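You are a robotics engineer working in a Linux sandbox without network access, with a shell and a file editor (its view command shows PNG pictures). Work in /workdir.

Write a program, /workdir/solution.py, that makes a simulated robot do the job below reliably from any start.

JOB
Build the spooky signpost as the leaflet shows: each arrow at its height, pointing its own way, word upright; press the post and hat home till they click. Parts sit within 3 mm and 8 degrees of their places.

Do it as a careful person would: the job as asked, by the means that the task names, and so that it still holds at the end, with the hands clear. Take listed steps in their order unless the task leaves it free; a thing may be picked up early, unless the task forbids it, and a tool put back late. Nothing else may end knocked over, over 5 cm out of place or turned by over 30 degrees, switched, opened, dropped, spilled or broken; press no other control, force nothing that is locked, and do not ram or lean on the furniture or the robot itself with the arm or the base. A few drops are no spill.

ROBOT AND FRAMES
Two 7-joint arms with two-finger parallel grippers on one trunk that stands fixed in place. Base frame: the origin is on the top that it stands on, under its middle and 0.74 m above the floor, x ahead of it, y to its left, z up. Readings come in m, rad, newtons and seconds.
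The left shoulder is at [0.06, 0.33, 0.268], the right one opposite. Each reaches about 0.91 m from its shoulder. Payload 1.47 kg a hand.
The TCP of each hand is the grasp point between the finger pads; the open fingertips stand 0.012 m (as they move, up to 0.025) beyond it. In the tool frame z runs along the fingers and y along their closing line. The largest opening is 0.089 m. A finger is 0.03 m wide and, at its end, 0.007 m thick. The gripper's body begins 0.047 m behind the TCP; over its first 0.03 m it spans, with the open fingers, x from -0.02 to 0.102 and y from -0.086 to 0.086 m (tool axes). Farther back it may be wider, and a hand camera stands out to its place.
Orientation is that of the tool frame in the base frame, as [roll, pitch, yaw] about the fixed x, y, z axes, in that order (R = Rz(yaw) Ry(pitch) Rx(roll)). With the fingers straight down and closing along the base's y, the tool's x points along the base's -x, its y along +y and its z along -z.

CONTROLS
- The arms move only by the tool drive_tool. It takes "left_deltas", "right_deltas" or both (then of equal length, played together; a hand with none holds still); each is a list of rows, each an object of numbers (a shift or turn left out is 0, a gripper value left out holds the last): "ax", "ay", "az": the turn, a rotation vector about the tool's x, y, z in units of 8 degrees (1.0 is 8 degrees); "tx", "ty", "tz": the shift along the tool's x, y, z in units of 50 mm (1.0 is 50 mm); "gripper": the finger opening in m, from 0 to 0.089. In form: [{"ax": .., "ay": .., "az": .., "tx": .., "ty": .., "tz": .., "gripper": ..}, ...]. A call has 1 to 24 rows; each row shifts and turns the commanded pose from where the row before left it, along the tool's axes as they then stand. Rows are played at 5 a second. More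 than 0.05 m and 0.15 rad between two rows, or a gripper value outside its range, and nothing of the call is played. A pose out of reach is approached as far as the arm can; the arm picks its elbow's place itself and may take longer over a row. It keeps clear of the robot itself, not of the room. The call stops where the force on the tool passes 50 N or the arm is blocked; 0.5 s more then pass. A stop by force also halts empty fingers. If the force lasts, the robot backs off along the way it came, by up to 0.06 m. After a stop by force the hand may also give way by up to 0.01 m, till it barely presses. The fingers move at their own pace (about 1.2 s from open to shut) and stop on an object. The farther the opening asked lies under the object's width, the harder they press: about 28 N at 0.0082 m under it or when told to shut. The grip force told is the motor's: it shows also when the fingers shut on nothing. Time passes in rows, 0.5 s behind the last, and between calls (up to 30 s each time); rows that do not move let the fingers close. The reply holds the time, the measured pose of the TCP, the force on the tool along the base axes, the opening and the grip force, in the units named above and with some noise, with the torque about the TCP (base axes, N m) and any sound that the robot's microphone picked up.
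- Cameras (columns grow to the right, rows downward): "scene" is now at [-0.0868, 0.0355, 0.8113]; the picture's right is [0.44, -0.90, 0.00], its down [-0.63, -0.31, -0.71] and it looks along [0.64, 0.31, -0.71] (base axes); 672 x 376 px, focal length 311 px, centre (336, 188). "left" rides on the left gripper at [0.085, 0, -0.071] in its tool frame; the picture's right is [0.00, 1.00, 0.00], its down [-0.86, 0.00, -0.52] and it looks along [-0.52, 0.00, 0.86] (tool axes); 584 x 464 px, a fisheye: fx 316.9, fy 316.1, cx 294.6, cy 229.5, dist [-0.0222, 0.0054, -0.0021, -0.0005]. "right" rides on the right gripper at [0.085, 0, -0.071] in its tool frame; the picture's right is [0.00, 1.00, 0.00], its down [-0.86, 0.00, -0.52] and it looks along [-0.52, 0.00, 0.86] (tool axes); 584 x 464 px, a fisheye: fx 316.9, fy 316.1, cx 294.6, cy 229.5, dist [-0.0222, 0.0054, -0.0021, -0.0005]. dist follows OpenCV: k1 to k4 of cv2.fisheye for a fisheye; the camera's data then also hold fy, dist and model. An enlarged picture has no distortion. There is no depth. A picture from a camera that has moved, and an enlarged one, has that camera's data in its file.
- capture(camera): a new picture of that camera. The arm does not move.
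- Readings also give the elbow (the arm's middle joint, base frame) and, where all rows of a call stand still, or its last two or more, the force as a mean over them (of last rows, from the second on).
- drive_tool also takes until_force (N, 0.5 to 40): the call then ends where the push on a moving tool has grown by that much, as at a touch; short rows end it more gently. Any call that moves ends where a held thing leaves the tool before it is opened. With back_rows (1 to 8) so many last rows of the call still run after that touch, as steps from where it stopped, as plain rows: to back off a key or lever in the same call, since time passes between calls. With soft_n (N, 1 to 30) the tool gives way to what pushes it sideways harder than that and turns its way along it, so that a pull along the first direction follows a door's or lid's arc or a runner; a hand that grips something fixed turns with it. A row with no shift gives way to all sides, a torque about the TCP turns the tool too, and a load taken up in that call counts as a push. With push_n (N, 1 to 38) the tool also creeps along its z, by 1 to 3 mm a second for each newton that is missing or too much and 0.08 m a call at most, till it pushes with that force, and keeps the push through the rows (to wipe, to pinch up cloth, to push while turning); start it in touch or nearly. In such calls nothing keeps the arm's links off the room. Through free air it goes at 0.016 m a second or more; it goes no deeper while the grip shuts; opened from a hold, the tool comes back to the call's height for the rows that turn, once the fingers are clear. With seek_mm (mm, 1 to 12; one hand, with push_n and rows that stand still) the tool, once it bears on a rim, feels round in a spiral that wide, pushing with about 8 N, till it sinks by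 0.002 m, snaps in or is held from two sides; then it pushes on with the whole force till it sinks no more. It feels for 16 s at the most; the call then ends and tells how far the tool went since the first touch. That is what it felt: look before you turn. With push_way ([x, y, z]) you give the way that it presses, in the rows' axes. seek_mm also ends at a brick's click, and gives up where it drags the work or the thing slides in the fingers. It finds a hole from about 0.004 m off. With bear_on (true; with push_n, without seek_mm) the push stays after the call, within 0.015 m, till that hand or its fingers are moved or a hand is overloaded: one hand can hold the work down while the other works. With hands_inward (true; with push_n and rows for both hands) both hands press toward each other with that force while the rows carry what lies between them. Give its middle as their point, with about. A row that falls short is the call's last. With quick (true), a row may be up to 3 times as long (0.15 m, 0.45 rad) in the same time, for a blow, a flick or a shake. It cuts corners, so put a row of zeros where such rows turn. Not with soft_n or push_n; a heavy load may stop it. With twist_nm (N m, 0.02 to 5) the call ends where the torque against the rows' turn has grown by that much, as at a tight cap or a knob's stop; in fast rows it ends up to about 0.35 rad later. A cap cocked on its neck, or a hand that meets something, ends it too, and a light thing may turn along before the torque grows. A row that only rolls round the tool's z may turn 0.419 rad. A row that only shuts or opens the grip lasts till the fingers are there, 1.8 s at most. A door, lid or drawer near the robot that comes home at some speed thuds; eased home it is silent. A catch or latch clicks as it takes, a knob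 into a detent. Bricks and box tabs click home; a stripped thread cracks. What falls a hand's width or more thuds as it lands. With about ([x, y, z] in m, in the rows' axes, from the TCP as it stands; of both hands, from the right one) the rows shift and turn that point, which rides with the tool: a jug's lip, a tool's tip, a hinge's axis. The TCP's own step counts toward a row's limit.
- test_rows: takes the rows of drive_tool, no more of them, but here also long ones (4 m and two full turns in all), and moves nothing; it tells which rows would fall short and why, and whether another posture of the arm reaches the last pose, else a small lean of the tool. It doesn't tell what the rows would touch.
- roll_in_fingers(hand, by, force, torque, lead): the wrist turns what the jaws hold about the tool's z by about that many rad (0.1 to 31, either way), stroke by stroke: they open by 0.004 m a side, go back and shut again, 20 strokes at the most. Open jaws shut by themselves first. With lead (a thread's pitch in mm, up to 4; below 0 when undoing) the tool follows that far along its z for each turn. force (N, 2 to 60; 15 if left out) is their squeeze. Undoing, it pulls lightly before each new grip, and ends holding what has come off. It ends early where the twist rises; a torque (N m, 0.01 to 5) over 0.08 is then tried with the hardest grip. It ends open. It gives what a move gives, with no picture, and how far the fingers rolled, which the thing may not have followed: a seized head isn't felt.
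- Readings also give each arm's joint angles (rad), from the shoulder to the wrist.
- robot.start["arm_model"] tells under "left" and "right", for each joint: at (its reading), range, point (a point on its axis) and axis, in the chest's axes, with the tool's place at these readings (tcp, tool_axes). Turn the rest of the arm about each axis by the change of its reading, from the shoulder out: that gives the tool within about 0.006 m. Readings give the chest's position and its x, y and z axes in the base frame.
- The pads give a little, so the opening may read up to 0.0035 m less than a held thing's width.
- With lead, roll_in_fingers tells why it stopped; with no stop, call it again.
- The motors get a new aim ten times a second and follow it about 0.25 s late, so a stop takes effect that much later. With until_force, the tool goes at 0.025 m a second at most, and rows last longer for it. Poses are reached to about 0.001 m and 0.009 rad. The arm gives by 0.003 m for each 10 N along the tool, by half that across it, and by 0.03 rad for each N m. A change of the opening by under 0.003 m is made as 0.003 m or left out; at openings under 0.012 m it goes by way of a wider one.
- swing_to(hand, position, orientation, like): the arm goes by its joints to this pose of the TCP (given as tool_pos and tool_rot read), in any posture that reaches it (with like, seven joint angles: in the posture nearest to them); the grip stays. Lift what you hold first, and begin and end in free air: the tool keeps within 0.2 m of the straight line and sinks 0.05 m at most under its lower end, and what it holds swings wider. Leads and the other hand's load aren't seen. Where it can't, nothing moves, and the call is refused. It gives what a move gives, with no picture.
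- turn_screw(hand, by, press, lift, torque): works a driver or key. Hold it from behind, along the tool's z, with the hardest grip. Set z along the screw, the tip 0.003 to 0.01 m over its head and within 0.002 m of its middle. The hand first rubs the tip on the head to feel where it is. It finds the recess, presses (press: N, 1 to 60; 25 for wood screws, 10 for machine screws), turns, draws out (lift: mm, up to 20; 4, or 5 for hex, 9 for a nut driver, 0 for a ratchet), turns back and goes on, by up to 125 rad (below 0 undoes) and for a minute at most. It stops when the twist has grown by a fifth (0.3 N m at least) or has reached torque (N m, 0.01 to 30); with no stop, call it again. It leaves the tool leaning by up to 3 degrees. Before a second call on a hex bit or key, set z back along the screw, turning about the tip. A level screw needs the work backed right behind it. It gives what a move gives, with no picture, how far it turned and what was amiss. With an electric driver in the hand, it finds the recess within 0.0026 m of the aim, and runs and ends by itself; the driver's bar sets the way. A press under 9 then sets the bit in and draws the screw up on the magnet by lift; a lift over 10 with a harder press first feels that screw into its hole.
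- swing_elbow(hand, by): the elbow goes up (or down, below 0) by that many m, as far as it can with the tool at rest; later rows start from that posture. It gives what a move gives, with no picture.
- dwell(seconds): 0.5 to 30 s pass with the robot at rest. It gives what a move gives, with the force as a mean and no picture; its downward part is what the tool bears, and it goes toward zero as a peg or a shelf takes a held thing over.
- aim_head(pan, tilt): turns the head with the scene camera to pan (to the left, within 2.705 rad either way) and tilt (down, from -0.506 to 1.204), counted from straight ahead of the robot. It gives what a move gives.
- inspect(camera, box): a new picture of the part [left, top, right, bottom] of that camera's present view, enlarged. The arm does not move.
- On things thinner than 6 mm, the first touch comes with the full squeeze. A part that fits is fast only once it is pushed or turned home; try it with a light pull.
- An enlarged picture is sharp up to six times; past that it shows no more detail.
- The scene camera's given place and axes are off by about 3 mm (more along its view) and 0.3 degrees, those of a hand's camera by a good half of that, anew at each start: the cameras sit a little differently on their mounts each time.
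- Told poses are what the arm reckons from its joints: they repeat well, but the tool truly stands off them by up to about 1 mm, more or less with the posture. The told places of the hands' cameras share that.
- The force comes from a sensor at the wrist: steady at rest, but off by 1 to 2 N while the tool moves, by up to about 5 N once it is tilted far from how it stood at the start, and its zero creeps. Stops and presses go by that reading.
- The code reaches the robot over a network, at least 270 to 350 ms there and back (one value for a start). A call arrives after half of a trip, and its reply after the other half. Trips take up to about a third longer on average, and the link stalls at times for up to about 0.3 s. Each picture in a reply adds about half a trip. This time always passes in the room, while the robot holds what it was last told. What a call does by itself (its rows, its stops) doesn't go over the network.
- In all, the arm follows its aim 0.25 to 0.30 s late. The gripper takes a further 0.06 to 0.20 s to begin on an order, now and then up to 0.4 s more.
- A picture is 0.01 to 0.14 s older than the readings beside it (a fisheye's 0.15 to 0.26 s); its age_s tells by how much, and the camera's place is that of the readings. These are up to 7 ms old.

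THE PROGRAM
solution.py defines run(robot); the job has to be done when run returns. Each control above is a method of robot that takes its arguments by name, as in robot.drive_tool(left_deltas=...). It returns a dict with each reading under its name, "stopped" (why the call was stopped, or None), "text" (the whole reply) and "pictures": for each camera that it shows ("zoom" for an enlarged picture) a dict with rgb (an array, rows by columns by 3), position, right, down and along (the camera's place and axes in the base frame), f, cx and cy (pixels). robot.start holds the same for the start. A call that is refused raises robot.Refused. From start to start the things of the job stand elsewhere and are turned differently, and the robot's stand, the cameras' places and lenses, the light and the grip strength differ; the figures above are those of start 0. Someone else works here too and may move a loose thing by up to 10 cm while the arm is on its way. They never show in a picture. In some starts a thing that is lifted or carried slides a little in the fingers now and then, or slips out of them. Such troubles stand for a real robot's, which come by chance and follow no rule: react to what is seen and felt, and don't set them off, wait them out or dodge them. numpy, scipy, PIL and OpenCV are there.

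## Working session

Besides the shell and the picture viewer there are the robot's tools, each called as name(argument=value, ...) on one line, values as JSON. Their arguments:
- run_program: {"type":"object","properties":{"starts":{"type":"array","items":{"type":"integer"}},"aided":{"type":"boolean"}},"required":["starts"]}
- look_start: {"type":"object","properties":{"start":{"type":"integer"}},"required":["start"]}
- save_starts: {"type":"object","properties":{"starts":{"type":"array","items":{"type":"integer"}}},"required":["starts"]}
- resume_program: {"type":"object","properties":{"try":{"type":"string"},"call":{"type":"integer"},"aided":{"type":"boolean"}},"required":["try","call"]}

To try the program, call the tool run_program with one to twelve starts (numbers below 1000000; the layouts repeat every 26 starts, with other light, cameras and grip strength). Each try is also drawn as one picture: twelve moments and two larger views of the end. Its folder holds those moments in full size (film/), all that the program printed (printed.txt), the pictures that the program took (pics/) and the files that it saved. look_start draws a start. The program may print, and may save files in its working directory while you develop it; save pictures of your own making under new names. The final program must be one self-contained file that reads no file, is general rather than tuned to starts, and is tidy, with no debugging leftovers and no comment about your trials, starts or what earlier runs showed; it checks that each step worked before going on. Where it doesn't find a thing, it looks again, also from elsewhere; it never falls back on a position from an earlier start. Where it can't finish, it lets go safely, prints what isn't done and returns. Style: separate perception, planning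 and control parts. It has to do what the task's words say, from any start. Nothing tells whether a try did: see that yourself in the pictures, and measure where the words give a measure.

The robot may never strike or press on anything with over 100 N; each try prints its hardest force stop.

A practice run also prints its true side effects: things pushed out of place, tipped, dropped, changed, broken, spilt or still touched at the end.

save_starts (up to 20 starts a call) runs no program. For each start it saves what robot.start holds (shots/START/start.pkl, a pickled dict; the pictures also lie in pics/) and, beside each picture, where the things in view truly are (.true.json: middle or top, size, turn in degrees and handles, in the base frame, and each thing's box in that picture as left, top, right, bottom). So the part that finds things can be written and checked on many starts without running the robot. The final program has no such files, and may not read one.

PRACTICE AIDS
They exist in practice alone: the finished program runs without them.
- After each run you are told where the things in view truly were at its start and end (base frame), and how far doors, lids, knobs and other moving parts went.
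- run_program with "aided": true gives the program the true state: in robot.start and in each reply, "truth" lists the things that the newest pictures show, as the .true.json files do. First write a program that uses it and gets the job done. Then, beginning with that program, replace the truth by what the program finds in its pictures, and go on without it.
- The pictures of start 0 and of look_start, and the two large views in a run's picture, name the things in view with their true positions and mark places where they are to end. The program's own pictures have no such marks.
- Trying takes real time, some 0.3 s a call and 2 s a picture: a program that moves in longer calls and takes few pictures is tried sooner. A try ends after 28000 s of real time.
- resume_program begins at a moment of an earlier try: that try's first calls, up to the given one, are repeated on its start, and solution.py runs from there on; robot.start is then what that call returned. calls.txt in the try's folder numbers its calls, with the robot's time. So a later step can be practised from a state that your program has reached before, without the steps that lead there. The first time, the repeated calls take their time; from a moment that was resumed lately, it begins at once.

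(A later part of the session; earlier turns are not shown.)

```bash
cd /workdir && cat src/80_job.py
```

```text
# ========================================================================================= the job

LOOKOUTS = ((0.47, 0.35, 0.46), (0.5, 0.15, 0.46), (0.45, 0.5, 0.46))
OUTLOOKS = ((0, -0.07), (0.15, -0.08), (-0.17, -0.1), (-0.05, -0.17), (-0.3, 0.1), (0.1, 0))
PARKING = np.array([0.36, -0.36, 0.33])
ATTEMPTS = 12


class Scout:
    """Takes the hand's camera to where it sees what is asked for and keeps the scene up to date."""

    def __init__(self, hand, scene):
        self.hand, self.scene = hand, scene

    def go(self, tool):
        """Takes the hand to a pose through free air, minding the elbow on the way."""
        hand, space = self.hand, Space(self.scene)
        path = space.route(hand.tool, tool, hand.opening)
        for first in range(0, len(path), 12):
            if space.free_gap(hand.tool, hand.opening) > 15 * MM:
                hand.tuck_elbow()
            hand.follow(path[first:first + 12])

    def zoom(self, points, border=0.0):
        picture = self.hand.zoom(points, border)
        picture.load = self.scene.load(picture.tool)
        return picture

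    def view(self, points, slant, range_, border, without=None, **wishes):
        """An enlarged picture of these points from a good viewpoint."""
        middle = (points.min(0) + points.max(0)) / 2
        self.go(Space(self.scene, without).viewpoint(middle, slant, range_, self.hand.tool, self.hand.opening, **wishes))
        return self.zoom(points, border)

    def find_kit(self):
        """Finds the mat, what lies on it and how the camera and the fingers sit on the hand."""
        scene, hand = self.scene, self.hand
        for eye in LOOKOUTS:
            tool = downward((0, 0, 0), 110 * DEG) @ pose(turn=Y * 15 * DEG)
            tool = shifted(tool, eye - apply(tool, CAMERA_AT))
            hand.follow(sweep_through([hand.tool, shifted(hand.tool, Z * max(0, 0.33 - hand.height)), tool], 0.03))
            board = find_board(hand.capture())
            if board.score > SURE:
                break
        else:
            raise Hopeless('the kit is not to be seen')
        scene.board = level(board.pose, 0)
        scene.post.pose = scene.board @ HOLDER
        self.search(lambda: scene.base is not None and self.calibrate_camera(), 'the base')
        hand.set_opening(20 * MM)
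        hand.correct_fingers(finger_offset(hand.zoom(apply(hand.tool, [(0.016, 0, 0)]), 32 * MM)))
        hand.set_opening(WIDE_OPEN)

    def calibrate_camera(self):
        """Looks at the base from all sides; tells whether the pictures agree."""
        scene, hand = self.scene, self.hand
        pictures = [self.view(apply(scene.base, BASE.cloud), 22 * DEG, 0.2, 8 * MM, heading=heading * DEG)
                    for heading in (-110, -20, 70, 140)]
        error, base = calibrate(pictures, scene.base, scene.others())
        if base.score < 0.4:
            scene.base = None
            return False
        hand.mount_error = error
        ways = [level(base.pose, MAT_TOP) @ turn for turn in tipped(0, 180, axis=Z)]
        scene.base = max(ways, key=lambda way: agreement(pictures, PEG, way, scene.others()))
        return True

    def search(self, found, name):
        """Surveys the table from one place after the other till found() holds."""
        for outlook in OUTLOOKS:
            try:
                self.survey(outlook)
                if found():
                    return
            except Slipped:
                raise
            except Trouble as trouble:
                print(f'Looking for {name}: {trouble}.')
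        raise Hopeless(f'{name} is not to be seen')

    def survey(self, outlook):
        """Looks down on the table round a spot of the mat and notes where the base and the loose parts are."""
        scene, hand, spot = self.scene, self.hand, np.r_[outlook, 0]
        heading = math.atan2(-scene.board[1, 1], -scene.board[0, 1])
        self.go(Space(scene).viewpoint(apply(scene.board, spot), 8 * DEG, 0.42, hand.tool, hand.opening, heading=heading))
        corners = np.array([(-0.11, -0.11, 0), (0.11, -0.11, 0), (0.11, 0.11, 0), (-0.11, 0.11, 0)])
        pictures = [hand.capture()] + [self.zoom(apply(scene.board, spot + (u, v, 0) + corners))
                                       for u in (-0.2, 0, 0.2) for v in (0.1, -0.1)]
        survey = Survey(from_above(pictures, scene.board, spot[:2] - (0.33, 0.21), spot[:2] + (0.33, 0.21)), scene)
        survey.note_signpost()
        survey.note_loose_parts()

    def look_closely(self, part):
        """A picture that confirms how a loose part lies; it is searched for if it is not where it was."""
        used = []
        for _ in range(4):
            if part.pose is None:
                self.search(lambda: part.pose is not None, 'it')
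            points = apply(part.pose, part.shape.cloud)
            picture = self.view(points, 35 * DEG, 0.12 + 0.85 * np.max(part.shape.high - part.shape.low), 12 * MM, part,
                                subject=points[::len(points) // 40], face=part.word and part.pose[:3, 1], used=used)
            used.append(self.hand.tool)
            fit = locate_loose(picture, self.scene, part)
            part.pose = fit.pose if fit.score > SURE else None
            if part.pose is None:
                continue
            lead = word_lead(picture, part.word, part.pose) if part.word else 1
            if abs(lead) > 0.08:
                part.pose = part.pose if lead > 0 else flipped(part.pose)
                return picture
        raise Trouble('it is not seen well enough')

    def look_again(self, part, earlier):
        """Refines a part's pose with a new picture."""
        picture = self.zoom(apply(part.pose, part.shape.cloud), 12 * MM)
        part.pose = locate_again(earlier, picture, part.shape, part.pose, self.scene.things(part))
        if part.pose is None:
            raise Trouble('it is no longer where it was')

    def look_at_load(self):
        """Measures how the held part sits in the fingers; gives its pose if it is seen well."""
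        hand, scene = self.hand, self.scene
        hand.drive([{}])
        if hand.opening < scene.grip.width - 4 * MM:
            raise Slipped('it is no longer in the fingers')
        shape, expected = scene.load(np.eye(4))[0]
        fit = locate_held(hand.zoom(apply(hand.tool @ expected, shape.cloud), 10 * MM), shape, expected, scene.things())
        if fit.score < SURE:
            return None
        scene.grip = Grip(inverse(fit.pose), hand.opening)
        return hand.tool @ fit.pose

    def look_at_mouth(self, part):
        """Corrects the signpost's place by the spot that a held part goes to; tells whether it was seen."""
        scene = self.scene
        mouth = apply(scene.goal(part), Z * part.entry)
        size = 25 * MM if part.on_post else 60 * MM
        picture = self.zoom(mouth + np.array([-Z, Z * 0.2]) * size * part.on_post, size)
        fit = locate(picture, Group(scene.signpost(), mouth), [np.eye(4)], 8 * MM, SHIFTED, scene.others())
        if fit.score < SURE:
            return False
        scene.move_signpost(fit.pose)
        if part.on_post:
            fit = refine([picture], POST, scene.post.pose, SHIFTED * (1, 1, 1, 1, 1, 0.01), scene.things(scene.post),
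                         spans=(3.5, 2.2, 1.5, 1.5))
            if fit.score > SURE:
                scene.move_signpost(fit.pose @ inverse(scene.post.pose))
        return True

    def look_at_signpost(self, part, used=()):
        """Corrects the signpost's place from the side; it is searched for if it is not where it was."""
        scene = self.scene
        for _ in range(3):
            subject = apply(scene.goal(part), part.shape.cloud)
            points = np.concatenate([apply(scene.base, BASE.cloud), [apply(scene.base, Z * (POST_TOP + 0.03))]])
            picture = self.view(points, 55 * DEG, 0.3, 5 * MM, part, subject=subject[::len(subject) // 40], used=used)
            group = Group(scene.signpost(), apply(scene.base, Z * 0.06))
            fit = locate(picture, group, [np.eye(4)], 15 * MM, FLAT, scene.others())
            if fit.score > 0.45:
                scene.move_signpost(level(fit.pose, 0))
                return picture
            used = [*used, self.hand.tool]
            self.survey(OUTLOOKS[0])
        raise Trouble('the signpost is not seen well enough')

    def look_at_seat(self, part):
        """The part's pose if it is seen on its seat or on the way down to it."""
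        scene, used = self.scene, []
        for _ in range(2):
            whole = self.look_at_signpost(part, used)
            goal, others = scene.goal(part), scene.things(part)
            close = self.zoom(apply(goal, part.shape.cloud), 12 * MM)
            fit = locate(close, part.shape, [goal @ spin for spin in seen_spins(part.kind)], 0, THREADED, others)
            if fit.score < 0.6:
                guesses = [shifted(goal, Z * height) for height in np.arange(2 * MM, part.entry + 5 * MM, 2 * MM)]
                fit = best_fit([fit, locate(whole, part.shape, guesses, 2 * MM, THREADED, others)])
            if fit.score > SURE:
                return fit.pose
            used.append(self.hand.tool)
        return None


class Job:
    """Fetches, fits and checks the parts in the leaflet's order."""

    def __init__(self, robot):
        self.robot, self.scene = robot, Scene()
        self.hand = Hand(robot, 'left')
        self.scout = Scout(self.hand, self.scene)

    def build(self):
        scene, step = self.scene, 'the kit'
        try:
            self.park_right_arm()
            self.hand.set_opening(WIDE_OPEN)
            self.scout.find_kit()
            for part in [*scene.parts, scene.pumpkin]:
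                step = f'the {part.name}'
                self.complete(part)
        except (Trouble, self.robot.Refused) as trouble:
            print(f'Giving up on {step}: {trouble}.')
        self.leave()
        missing = [part.name for part in scene.parts if not part.done]
        print('Not done: ' + ', '.join(missing) + '.' if missing else 'The signpost is built.')

    def park_right_arm(self):
        right = Hand(self.robot, 'right')
        up = shifted(right.tool, Z * max(0, PARKING[2] - right.height))
        stops = [*np.linspace(right.tool[:3, 3], up[:3, 3], 6), *np.linspace(up[:3, 3], PARKING, 18)]
        right.travel([shifted(up, stop - up[:3, 3]) for stop in stops])

    def complete(self, part):
        """Brings a part onto its seat, or makes sure that it still is there, trying anew when a step fails."""
        scene = self.scene
        perhaps_home, part.done, self.hand.clicked = part.done, False, False
        for _ in range(ATTEMPTS):
            try:
                if scene.held is None:
                    self.clear_hand()
                    if perhaps_home and self.check(part):
                        return
                    perhaps_home = False
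                    self.grasp(part)
                perhaps_home = True
                perhaps_home = self.fit(part)
            except Hopeless:
                raise
            except Trouble as trouble:
                print(f'The {part.name}: {trouble}.')
                if isinstance(trouble, Slipped):
                    scene.held = part.pose = None
        raise Hopeless('too many attempts have failed')

    def clear_hand(self):
        """Draws the empty hand away from the things and opens it wide."""
        path = way_out(Space(self.scene), self.hand.tool, self.hand.opening)
        if path:
            self.hand.follow(path)
        self.hand.set_opening(WIDE_OPEN)

    def check(self, part):
        """Looks whether the part is home."""
        part.pose = self.scout.look_at_seat(part)
        if part.pose is not None:
            offset, turn = part.misfit(self.scene.goal(part))
            part.done = offset < 2.5 * MM and turn < 6 * DEG and self.hand.clicked >= part.clicks
        return part.done

    def grasp(self, part):
        """Finds a part and grips it."""
        hand, scene = self.hand, self.scene
        earlier = self.scout.look_closely(part)
        pick = choose_pick(scene, part)
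        self.scout.go(backed(pick.tool, HOVER))
        self.scout.look_again(part, earlier)
        pick = choose_pick(scene, part, near=pick.tool)
        hand.set_opening(pick.opening)
        self.scout.go(backed(pick.tool, HOVER))
        hand.settle(backed(pick.tool, HOVER))
        reached = hand.feel(pick.tool[:3, 2] * (HOVER - 2 * MM), 5 * MM)
        if reached:
            hand.settle(pick.tool)
            hand.set_opening(pick.grip.width - 9 * MM)
        if not reached or abs(hand.opening - pick.grip.width) > 3.5 * MM:
            hand.set_opening(pick.opening)
            hand.move(backed(pick.tool, HOVER))
            raise Trouble('the fingers did not get hold of it' if reached else 'something is in the way of the fingers')
        missed = apply(inverse(pick.tool), hand.tool[:3, 3]) * (1, 0, 1)
        scene.held, scene.grip = part, Grip(pick.grip.tool @ pose(missed), hand.opening)

    def fit(self, part):
        """Takes the gripped part to its seat and tells so, or puts it down where it can be gripped better."""
        hand, scene = self.hand, self.scene
        if part.pose is not None and part.clicks and distance(part.pose, scene.goal(part)) < part.entry - 3 * MM:
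            hand.tare()
            hand.press()
            self.let_go(scene.goal(part))
            return True
        if part.pose is not None:
            up, away = lifted(hand.tool, scene.lift(part))
            part.pose = None
            hand.follow(sweep(hand.tool, up, 10 * MM) + sweep(up, away, 15 * MM))
        seen = self.scout.look_at_load() is not None
        for attempt in range(10):
            place = plan_delivery(scene, to_seat=seen and attempt < 7)
            self.scout.go(standoff(scene, place))
            planned = place.part @ scene.grip.tool
            seen = self.scout.look_at_load() is not None
            if place.target.final and not (seen and self.aim_at_seat(place)):
                continue
            goal = place.part @ scene.grip.tool
            if distance(goal, planned) < 4 * MM and np.linalg.norm(turn_between(goal, planned)) < 3 * DEG and self.lower(place):
                self.let_go(shifted(place.part, Z * place.slide))
                return place.target.final
        raise Trouble('it could not be put down')

    def aim_at_seat(self, place):
        """Corrects a place by what is seen of the signpost; tells whether it was about where it should be."""
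        scene, before = self.scene, self.scene.base
        if not self.scout.look_at_mouth(scene.held):
            self.scout.look_at_signpost(scene.held)
            return False
        place.part = scene.base @ inverse(before) @ place.part
        return True

    def lower(self, place):
        """Lowers the held part, pressing it home if it is one that clicks; tells whether it can be let go."""
        hand, part, goal, entry = self.hand, self.scene.held, place.part @ self.scene.grip.tool, place.target.entry
        start = shifted(goal, Z * (entry + 14 * MM))
        hand.move(start)
        hand.settle(shifted(goal, Z * (entry + 4 * MM)))
        hand.tare()
        end = goal[2, 3] + place.slide
        if hand.ease_down(max(end, goal[2, 3] + entry - 12 * MM), 4 * MM):
            hand.ease_down(end, 25 * MM)
        if not place.target.final:
            return True
        depth = min(10 * MM, entry / 2)
        if hand.height > goal[2, 3] + entry - depth and part.kind is not ARROWS and not hand.clicked:
            hand.seek()
        if not hand.clicked and not self.has_entered(place, depth):
            hand.move(shifted(hand.tool, Z * (start[2, 3] - hand.height)), 5 * MM)
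            return False
        if part.clicks:
            hand.press()
        return True

    def has_entered(self, place, depth):
        """Looks whether the held part is in line with its seat and at least so deep in."""
        seen = self.scout.look_at_load()
        held = self.scene.load(self.hand.tool)[0][1] if seen is None else seen
        offset = apply(inverse(place.part), held[:3, 3])
        return np.linalg.norm(offset[:2]) < 4.5 * MM and offset[2] < place.target.entry - depth

    def let_go(self, place):
        scene = self.scene
        self.hand.set_opening(released(scene.grip.width))
        scene.held.pose, scene.held = place, None

    def leave(self):
        """Puts down what is still held and takes the hand up and away."""
        hand, scene = self.hand, self.scene
        try:
            if scene.held is not None:
                with contextlib.suppress(Trouble):
                    self.scout.go(standoff(scene, plan_delivery(scene, to_seat=False)))
                    hand.feel(-Z * hand.height, 5 * MM)
                self.let_go(None)
            if scene.board is not None:
                self.clear_hand()
                self.scout.go(Space(scene).raised(hand.tool, 0.3))
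        except (Trouble, self.robot.Refused) as trouble:
            print(f'The hand could not be taken away: {trouble}.')


def run(robot):
    Job(robot).build()
```

```bash
cd /workdir && cat src/10_head.py src/20_kit.py
```

```text
"""Builds the spooky signpost with the left arm.

Parts of this file:
  geometry     poses and shapes
  the kit      the parts' dimensions and the leaflet's steps
  perception   finds parts in the hand camera's pictures and fits their shapes to the edges
  planning     reach, clearances, grips and paths
  control      moves, guarded moves and the gripper
  the job      fetches, fits and checks one part after the other

Poses are 4 x 4 matrices in the base frame and lengths are metres, but shapes are written in millimetres.
"""
import contextlib
import functools
import itertools
import math
import re
from dataclasses import dataclass

import cv2
import numpy as np
from scipy.spatial import cKDTree
from scipy.spatial.transform import Rotation

MM = 0.001
DEG = math.pi / 180
X, Y, Z = np.eye(3)


# ======================================================================================== geometry

def pose(position=(0, 0, 0), turn=(0, 0, 0)):
    """The pose with this position and this rotation vector."""
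    result = np.eye(4)
    result[:3, :3] = Rotation.from_rotvec(turn).as_matrix()
    result[:3, 3] = position
    return result


def frame(position, x_axis, z_axis):
    """The pose with this z axis and with its x axis as near as may be to the given one."""
    z_axis = unit(z_axis)
    y_axis = unit(np.cross(z_axis, x_axis))
    result = np.eye(4)
    result[:3] = np.column_stack([np.cross(y_axis, z_axis), y_axis, z_axis, position])
    return result


def unit(vectors):
    vectors = np.asarray(vectors, float)
    return vectors / (np.linalg.norm(vectors, axis=-1, keepdims=True) + 1e-12)


def inverse(a):
    result = np.eye(4)
    result[:3, :3] = a[:3, :3].T
    result[:3, 3] = -a[:3, :3].T @ a[:3, 3]
    return result


def apply(a, points):
    return np.asarray(points) @ a[:3, :3].T + a[:3, 3]


def shifted(a, shift):
    result = a.copy()
    result[:3, 3] += shift
    return result


def turned(a, turn, pivot):
    """The pose turned by a rotation vector about a point, both given in the outer frame."""
    return pose(pivot, turn) @ shifted(a, -np.asarray(pivot))


def level(a, height):
    """The pose set upright at a height."""
    return frame((*a[:2, 3], height), a[:3, 0], Z)


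def turn_between(a, b):
    """The rotation vector, in the axes of a, that leads from a to b."""
    return Rotation.from_matrix(a[:3, :3].T @ b[:3, :3]).as_rotvec()


def halfway(a, b):
    return shifted(a @ pose(turn=turn_between(a, b) / 2), (b - a)[:3, 3] / 2)


def swing(a, b):
    """The shortest rotation vector that takes direction a to direction b."""
    return unit(np.cross(a, b)) * angle(a, b)


def angle(a, b):
    return math.acos(np.clip(unit(a) @ unit(b), -1, 1))


def distance(a, b):
    return float(np.linalg.norm(a[:3, 3] - b[:3, 3]))


def dot(a, b):
    return np.sum(a * b, -1)


def wrap(turn):
    return (turn + math.pi) % (2 * math.pi) - math.pi


def boxy(*sections, at=(0, 0)):
    """A skin through rectangles, each given as (half length, half width, height)."""
    corners = ((1, 1), (-1, 1), (-1, -1), (1, -1))
    return np.array([[(at[0] + i * a, at[1] + j * b, z) for i, j in corners] for a, b, z in sections], float)


def square(*profile, at=(0, 0)):
    """A skin through squares, each given as (half side, height)."""
    return boxy(*[(half, half, z) for half, z in profile], at=at)


def rounded(*profile, at=(0, 0), sides=32, grooves=0.0):
    """A skin through circles, each given as (radius, height), with eight grooves so deep a share of the radius."""
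    turns = np.arange(sides) * 2 * math.pi / sides
    circle = np.column_stack([np.cos(turns), np.sin(turns)]) * (1 - grooves * (1 - np.abs(np.sin(4 * turns))))[:, None]
    return np.array([np.column_stack([at + radius * circle, np.full(sides, z)]) for radius, z in profile])


def plate(corners, half_thickness):
    """The skin of an upright plate with these (x, z) corners, listed clockwise."""
    corners = np.array(corners, float)
    middle = np.tile(corners.mean(0), (len(corners), 1))
    layers = ((middle, -1), (corners, -1), (corners, 1), (middle, 1))
    return np.array([[(x, side * half_thickness, z) for x, z in layer] for layer, side in layers])


class Shape:
    """A solid made of skins, with points along its edges (for vision) and on its faces (for clearances).

    A skin runs from the bottom outward, upward and inward; where it ends as it began, it is a ring.
    rough tells by how much the real thing may differ from the skins.
    """

    def __init__(self, *skins, edge_step=0.8, face_step=2.5, rough=0.3, round_=False):
        self.rough, self.round = rough * MM, round_
        quads, normals, rows = [], [], []
        for skin in skins:
            ahead = np.roll(skin, -1, 1)
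            quad = np.stack([skin[:-1], ahead[:-1], ahead[1:], skin[1:]], 2)
            normal = unit(np.cross(quad[:, :, 2] - quad[:, :, 0], quad[:, :, 3] - quad[:, :, 1]))
            quads.append(quad.reshape(-1, 4, 3))
            normals.append(normal.reshape(-1, 3))
            joined = [(other.min((0, 1)) - 0.1, other.max((0, 1)) + 0.1) for other in skins if other is not skin]
            rows += [row for row in self._edges(skin, normal, edge_step)
                     if not any(np.all((low < row[0] / MM) & (row[0] / MM < high)) for low, high in joined)]
        self.quads, self.normals = np.concatenate(quads) * MM, np.concatenate(normals)
        self.edge_points, self.edge_ways, self.left_normals, self.right_normals = np.array(rows).transpose(1, 0, 2)
        self.creased = np.sum(self.left_normals * self.right_normals, 1) < math.cos(50 * DEG)
        self.cloud = self._cover(face_step * MM)
        self.low, self.high = self.cloud.min(0), self.cloud.max(0)
        self.middle = (self.low + self.high) / 2
        self.long = np.max(self.high - self.low) > 0.08

    @staticmethod
    def _edges(skin, normal, step):
        """Rows of (point, direction, the normals of the two faces) along a skin's edges."""
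        for i, j in np.ndindex(normal.shape[:2]):
            edges = [(skin[i + 1, j], normal[i, j - 1])]
            if i > 0 or np.allclose(skin[0], skin[-1]):
                edges.append((skin[i, (j + 1) % skin.shape[1]], normal[i - 1, j]))
            for end, beside in edges:
                if normal[i, j] @ beside < 0.9999:
                    way = end - skin[i, j]
                    count = max(1, round(np.linalg.norm(way) / step))
                    for k in range(count):
                        yield (skin[i, j] + way * (k + 0.5) / count) * MM, unit(way), normal[i, j], beside

    def _cover(self, step):
        points = []
        for a, b, c, d in self.quads:
            across = np.linspace(0, 1, 2 + int(max(np.linalg.norm(b - a), np.linalg.norm(c - d)) / step))
            along = np.linspace(0, 1, 2 + int(np.linalg.norm(d - a) / step))
            s, t = (grid.reshape(-1, 1) for grid in np.meshgrid(across, along))
            points.append((a + (b - a) * s) * (1 - t) + (d + (c - d) * s) * t)
        points = np.concatenate(points)
        _, kept = np.unique(np.round(points / (step / 2)), axis=0, return_index=True)
        return points[kept]


class Group(Shape):
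    """Several (shape, pose) things as one shape in the base frame; middle is the point that matters most."""

    def __init__(self, things, middle):
        self.rough, self.round, self.middle = 0.6 * MM, False, middle
        for name in ('quads', 'edge_points', 'cloud'):
            setattr(self, name, np.concatenate([apply(place, getattr(shape, name)) for shape, place in things]))
        for name in ('normals', 'edge_ways', 'left_normals', 'right_normals'):
            setattr(self, name, np.concatenate([getattr(shape, name) @ place[:3, :3].T for shape, place in things]))
        self.creased = np.concatenate([shape.creased for shape, _ in things])


# ========================================================================================= the kit

# The board's frame lies on the table under the base's place on the mat, with y toward the leaflet and the wall behind it.
MAT_TOP, BASE_TOP = 6 * MM, 28 * MM
MAT_LOW, MAT_HIGH = np.array([-230, -200]) * MM, np.array([230, 320]) * MM
TABLE_FRONT, WALL = -0.245, 0.55
HOLDER = pose(np.array([-120, 75, 6]) * MM)
FITTINGS = (np.concatenate([boxy((0, 0, 7), (210, 1.5, 7), at=(0, 124)), boxy((210, 1.5, 271), (0, 0, 271), at=(0, 263))]),
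            square((12.5, 6), (12.5, 22), (6.4, 22), (6.4, 6), at=(-120, 75)))

BOARD_FITTINGS = Shape(*FITTINGS, edge_step=50, face_step=6)
BOARD = Shape(boxy((0, 0, 0), (230, 260, 0), (230, 260, 6), (0, 0, 6), at=(0, 60)), *FITTINGS,
              edge_step=4, face_step=50, rough=2)
PEG_SKIN = rounded((3, 21.8), (3, 28.1), (2, 28.8), (0, 28.8), at=(38, -24), sides=16)
PEG = Shape(PEG_SKIN)
BASE = Shape(boxy((0, 0, 0), (66, 49, 0), (66, 49, 21.8), (6.3, 6.3, 21.8), (6.3, 6.3, 8), (0, 0, 8)), PEG_SKIN, face_step=5)
POST = Shape(square((0, 0), (6, 0), (6, 50), (11, 50), (11, 57.7), (6, 57.7), (6, 173), (3.5, 178), (0, 178)))
ARROW = Shape(square((6.4, 0), (11.85, 0), (11.85, 20), (6.4, 20), (6.4, 0)),
              plate([(11.85, 0), (11.85, 20), (67.8, 20), (79.7, 10.2), (79.7, 9.8), (67.8, 0)], 2.4))
RING = Shape(rounded((9.55, 0), (12.9, 0), (13.5, 0.45), (13.5, 9.55), (12.9, 10), (9.55, 10), (8.95, 9.55),
                     (8.95, 0.45), (9.55, 0)), round_=True)
HAT = Shape(rounded((0, 12), (8.75, 12), (8.75, 0), (23, 0), (23, 1.35), (12.95, 1.35), (12.95, 12.8), (1, 52), (0, 52)),
            rough=0.4, round_=True)
PUMPKIN = Shape(rounded((0, 8), (3.4, 8), (3.4, 0), (10.2, 0), (12.4, 2.5), (13.65, 6), (13.9, 10), (12.95, 14),
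                        (10.7, 17.5), (6.1, 20.1), (2.6, 19.7), (2, 22.5), (2.1, 24.7), (0, 24.7),
                        sides=48, grooves=0.055), rough=0.6)


@dataclass
class Pinch:
    """Where a part can be gripped, in millimetres: the middle and half sizes of what the pads touch."""
    middle: tuple
    half_size: tuple
    axis: np.ndarray
    width: float
    cost: float = 0.0


@dataclass(eq=False)
class Kind:
    """How a part is handled.

    symmetry    how many turns about its axis leave it the same
    rests       the turns in which it can lie on a level top, upright first
    layovers    (turn, cost) in which it may be put down to be taken anew; a small tilt rights itself
    """
    shape: Shape
    symmetry: int
    pinches: list
    rests: list
    layovers: list

    @property
    def spins(self):
        return tipped(*np.arange(self.symmetry) * 360 / self.symmetry, axis=Z)

    def headings(self, rest):
        """Turns about the vertical that between them cover the looks of a way of resting."""
        return np.arange(0, 360 / self.symmetry if rest[2, 2] > 0.99 else 360, 15) * DEG


def tipped(*degrees, axis=Y):
    return [pose(turn=axis * amount * DEG) for amount in degrees]


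def near_upright(*degrees):
    return [(turn, amount / 8) for amount in (0, *degrees) for turn in tipped(*{amount, -amount})]


BASES = Kind(BASE, 1, [], tipped(0), [])
POSTS = Kind(POST, 4, [Pinch((0, 0, z), (6, 0, 12), Y, 12, cost) for z, cost in ((160, 0), (125, 1), (85, 2))],
             tipped(0, 92.3, 84.3), [(turn, 0) for turn in tipped(90, -90)])
ARROWS = Kind(ARROW, 1,
              [Pinch((0, 0, 10), (11, 0, 9), Y, 23.7), Pinch((0, 0, 10), (11, 11, 0), Z, 20, 1),
               *(Pinch((x, 0, 10), (10, 0, 9), Y, 4.8, cost) for x, cost in ((34, 0.8), (46, 0.9), (58, 1.1))),
               *(Pinch((x, 0, 10), (10, 2, 0), Z, 20, 1.5) for x in (34, 52))],
              tipped(0, -90) + [pose(turn=Y * 7.9 * DEG) @ side for side in tipped(90, axis=X)],
              near_upright() + [(pose(turn=-Y * 90 * DEG), 6)])
RINGS = Kind(RING, 24, [Pinch((0, 0, 5), (0, 0, 4.5), Y, 27)], tipped(0, 90), near_upright(20, 40))
HATS = Kind(HAT, 24, [Pinch((0, 0, 8), (0, 0, 4.5), Y, 25.9)], tipped(0, 113), near_upright(15, 30, 45))
PUMPKINS = Kind(PUMPKIN, 8, [Pinch((0, 0, 9), (5, 0, 3), Y, 26.7)], tipped(0, 85, 150), near_upright(15, 30, 55, 85))


@dataclass
class Word:
    """What both faces of an arrow say, its size in millimetres and whether it is darker than the arrow."""
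    text: str
    width: float
    height: float
    dark: bool


@dataclass(eq=False)
class Part:
    """A part of the kit.

    seat        where it is to end, in the frame of the base
    entry       how far above its seat it first meets what it goes on or into
    pose        where it was last seen
    """
    name: str
    kind: Kind
    colour: str
    seat: np.ndarray
    entry: float
    clicks: bool = False
    word: Word = None
    pose: np.ndarray = None
    done: bool = False

    @property
    def shape(self):
        return self.kind.shape

    @property
    def on_post(self):
        return self.seat[2, 3] > BASE_TOP

    def misfit(self, goal):
        """How far the part is from a pose, and by what angle."""
        turn = angle(self.pose[:3, 2], goal[:3, 2])
        if self.kind.symmetry == 1:
            turn = np.linalg.norm(turn_between(self.pose, goal))
        return distance(self.pose, goal), turn


POST_FOOT, POST_TOP = 8 * MM, 186 * MM


def leaflet_steps():
    """The parts in the leaflet's order. The base's x runs to the right of its name, its y away from it."""
    def on_post(name, kind, colour, height, pointing=0, **more):
        return Part(name, kind, colour, pose(Z * height * MM, Z * pointing * DEG), POST_TOP - height * MM, **more)

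    return [Part('post', POSTS, 'brown', pose(Z * POST_FOOT), 14 * MM, clicks=True),
            Part('pumpkin', PUMPKINS, 'white', pose(np.array([38, -24, 22]) * MM), 7 * MM),
            on_post('green arrow', ARROWS, 'green', 66, pointing=180, word=Word('BOG', 36, 11.5, dark=False)),
            on_post('first ring', RINGS, 'tan', 86),
            on_post('purple arrow', ARROWS, 'purple', 96, pointing=-90, word=Word('CAVE', 44, 11.5, dark=False)),
            on_post('second ring', RINGS, 'tan', 116),
            on_post('orange arrow', ARROWS, 'orange', 126, pointing=0, word=Word('BROOMS', 47, 8, dark=True)),
            on_post('third ring', RINGS, 'tan', 146),
            on_post('yellow arrow', ARROWS, 'yellow', 156, pointing=90, word=Word('MOON', 46.5, 10.5, dark=True)),
            on_post('hat', HATS, 'black', 176.5, clicks=True)]


class Scene:
    """What is known of the things on the table, of the part that is held and of the grip on it."""

    def __init__(self):
        self.board = self.base = self.held = self.grip = None
        self.parts = leaflet_steps()
        self.post, self.pumpkin = self.parts[:2]

    def things(self, without=None):
        """(shape, pose) of everything whose place is known."""
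        known = [(BOARD_FITTINGS, self.board), (BASE, self.base)] + [(p.shape, p.pose) for p in self.parts if p is not without]
        return [(shape, place) for shape, place in known if place is not None]

    def others(self):
        """The same without the signpost."""
        return [(BOARD_FITTINGS, self.board)] + [(p.shape, p.pose) for p in self.parts if not p.done and p.pose is not None]

    def load(self, tool):
        """(shape, pose) of what the hand holds, if anything, with the tool at a pose."""
        return [] if self.held is None else [(self.held.shape, tool @ inverse(self.grip.tool))]

    def goal(self, part):
        """Where the part is to end; what goes onto the post follows the post."""
        if part.on_post:
            return self.post.pose @ shifted(part.seat, -Z * POST_FOOT)
        return self.base @ part.seat

    def lift(self, part):
        """How far a part has to go straight up to come free of the holder or of the way to its seat."""
        sockets = ((self.board @ HOLDER, 16 * MM), (self.goal(part), part.entry))
        return 10 * MM + max([0] + [socket[2, 3] + depth - part.pose[2, 3] for socket, depth in sockets
                                    if np.linalg.norm((part.pose - socket)[:2, 3]) < 8 * MM])

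    def signpost(self):
        """(shape, pose) of the base and of what has been fitted."""
        return [(BASE, self.base)] + [(part.shape, part.pose) for part in self.parts if part.done]

    def move_signpost(self, motion):
        self.base = motion @ self.base
        for part in self.parts:
            if part.done:
                part.pose = motion @ part.pose

    def ground(self, points, border=0.0):
        """The height of the table, the mat or the base under these points."""
        height = np.zeros(np.shape(points)[:-1])
        for place, low, high, top in ((self.board, MAT_LOW, MAT_HIGH, MAT_TOP),
                                      (self.base, BASE.low[:2], BASE.high[:2], BASE_TOP)):
            if place is not None:
                local = apply(inverse(place), points)[..., :2]
                height[np.all((local > low - border) & (local < high + border), -1)] = top
        return height

    def resting(self, shape, turn, spot):
        """The pose of a shape that lies turned like this, with its middle over a spot."""
        place = shifted(turn, np.r_[spot[:2], 0] - apply(turn, shape.middle))
        points = apply(place, shape.cloud)
        ground = self.ground(points, border=-2 * MM)
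        if np.mean(ground == BASE_TOP) < 0.05:
            ground = np.minimum(ground, MAT_TOP)
        return shifted(place, Z * np.max(ground - points[:, 2]))

    def leanings(self, shape, place):
        """Poses in which a shape may lean over an edge or on another thing instead of lying like this."""
        middle, steepest = apply(place, shape.middle), 27 if np.max(shape.high - shape.low) < 0.1 else 12
        return [self.resting(shape, turned(place, heading[:3, 0] * steepest * share * DEG, middle), middle)
                for heading in tipped(*range(0, 360, 45), axis=Z) for share in (0.3, 0.65, 1)]


def fingertip(opening):
    """How far the fingertips stand beyond the TCP."""
    return -30.3 * MM + math.sqrt((55 * MM) ** 2 - (opening / 2 - 8.5 * MM) ** 2)


WIDE_OPEN = 0.089
BOXES_IN_VIEW = 11


@functools.lru_cache(maxsize=64)
def hand_boxes(opening):
    """The hand as boxes (low corner, high corner) in the tool frame; the camera sees the first BOXES_IN_VIEW."""
    y, tip = opening / 2 / MM, fingertip(opening) / MM
    finger = [((-16, y, tip - 40), (16, y + 7.5, tip - 2.5)),
              ((-13.5, y, tip - 3), (13.5, y + 7.5, tip)),
              ((-9, y + 7, tip - 45), (9, y + 14, tip - 9)),
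              ((-14, y + 2, -52), (14, y + 18, tip - 40)),
              ((-9, y + 14, -82), (9, 56 + 0.72 * y, tip - 46))]
    mirrored = [((x0, -y1, z0), (x1, -y0, z1)) for (x0, y0, z0), (x1, y1, z1) in finger]
    body = [((-25, -53, -85), (30, 53, -48)), ((-33, -52, -148), (37, 52, -85)), ((-56, -17, -123), (-30, 17, -84)),
            ((72, -15, -106), (109, 15, -66)), ((36, -6, -130), (80, 6, -90)), ((-39, -39, -180), (39, 54, -148))]
    return np.array(finger + mirrored + body) * MM
```

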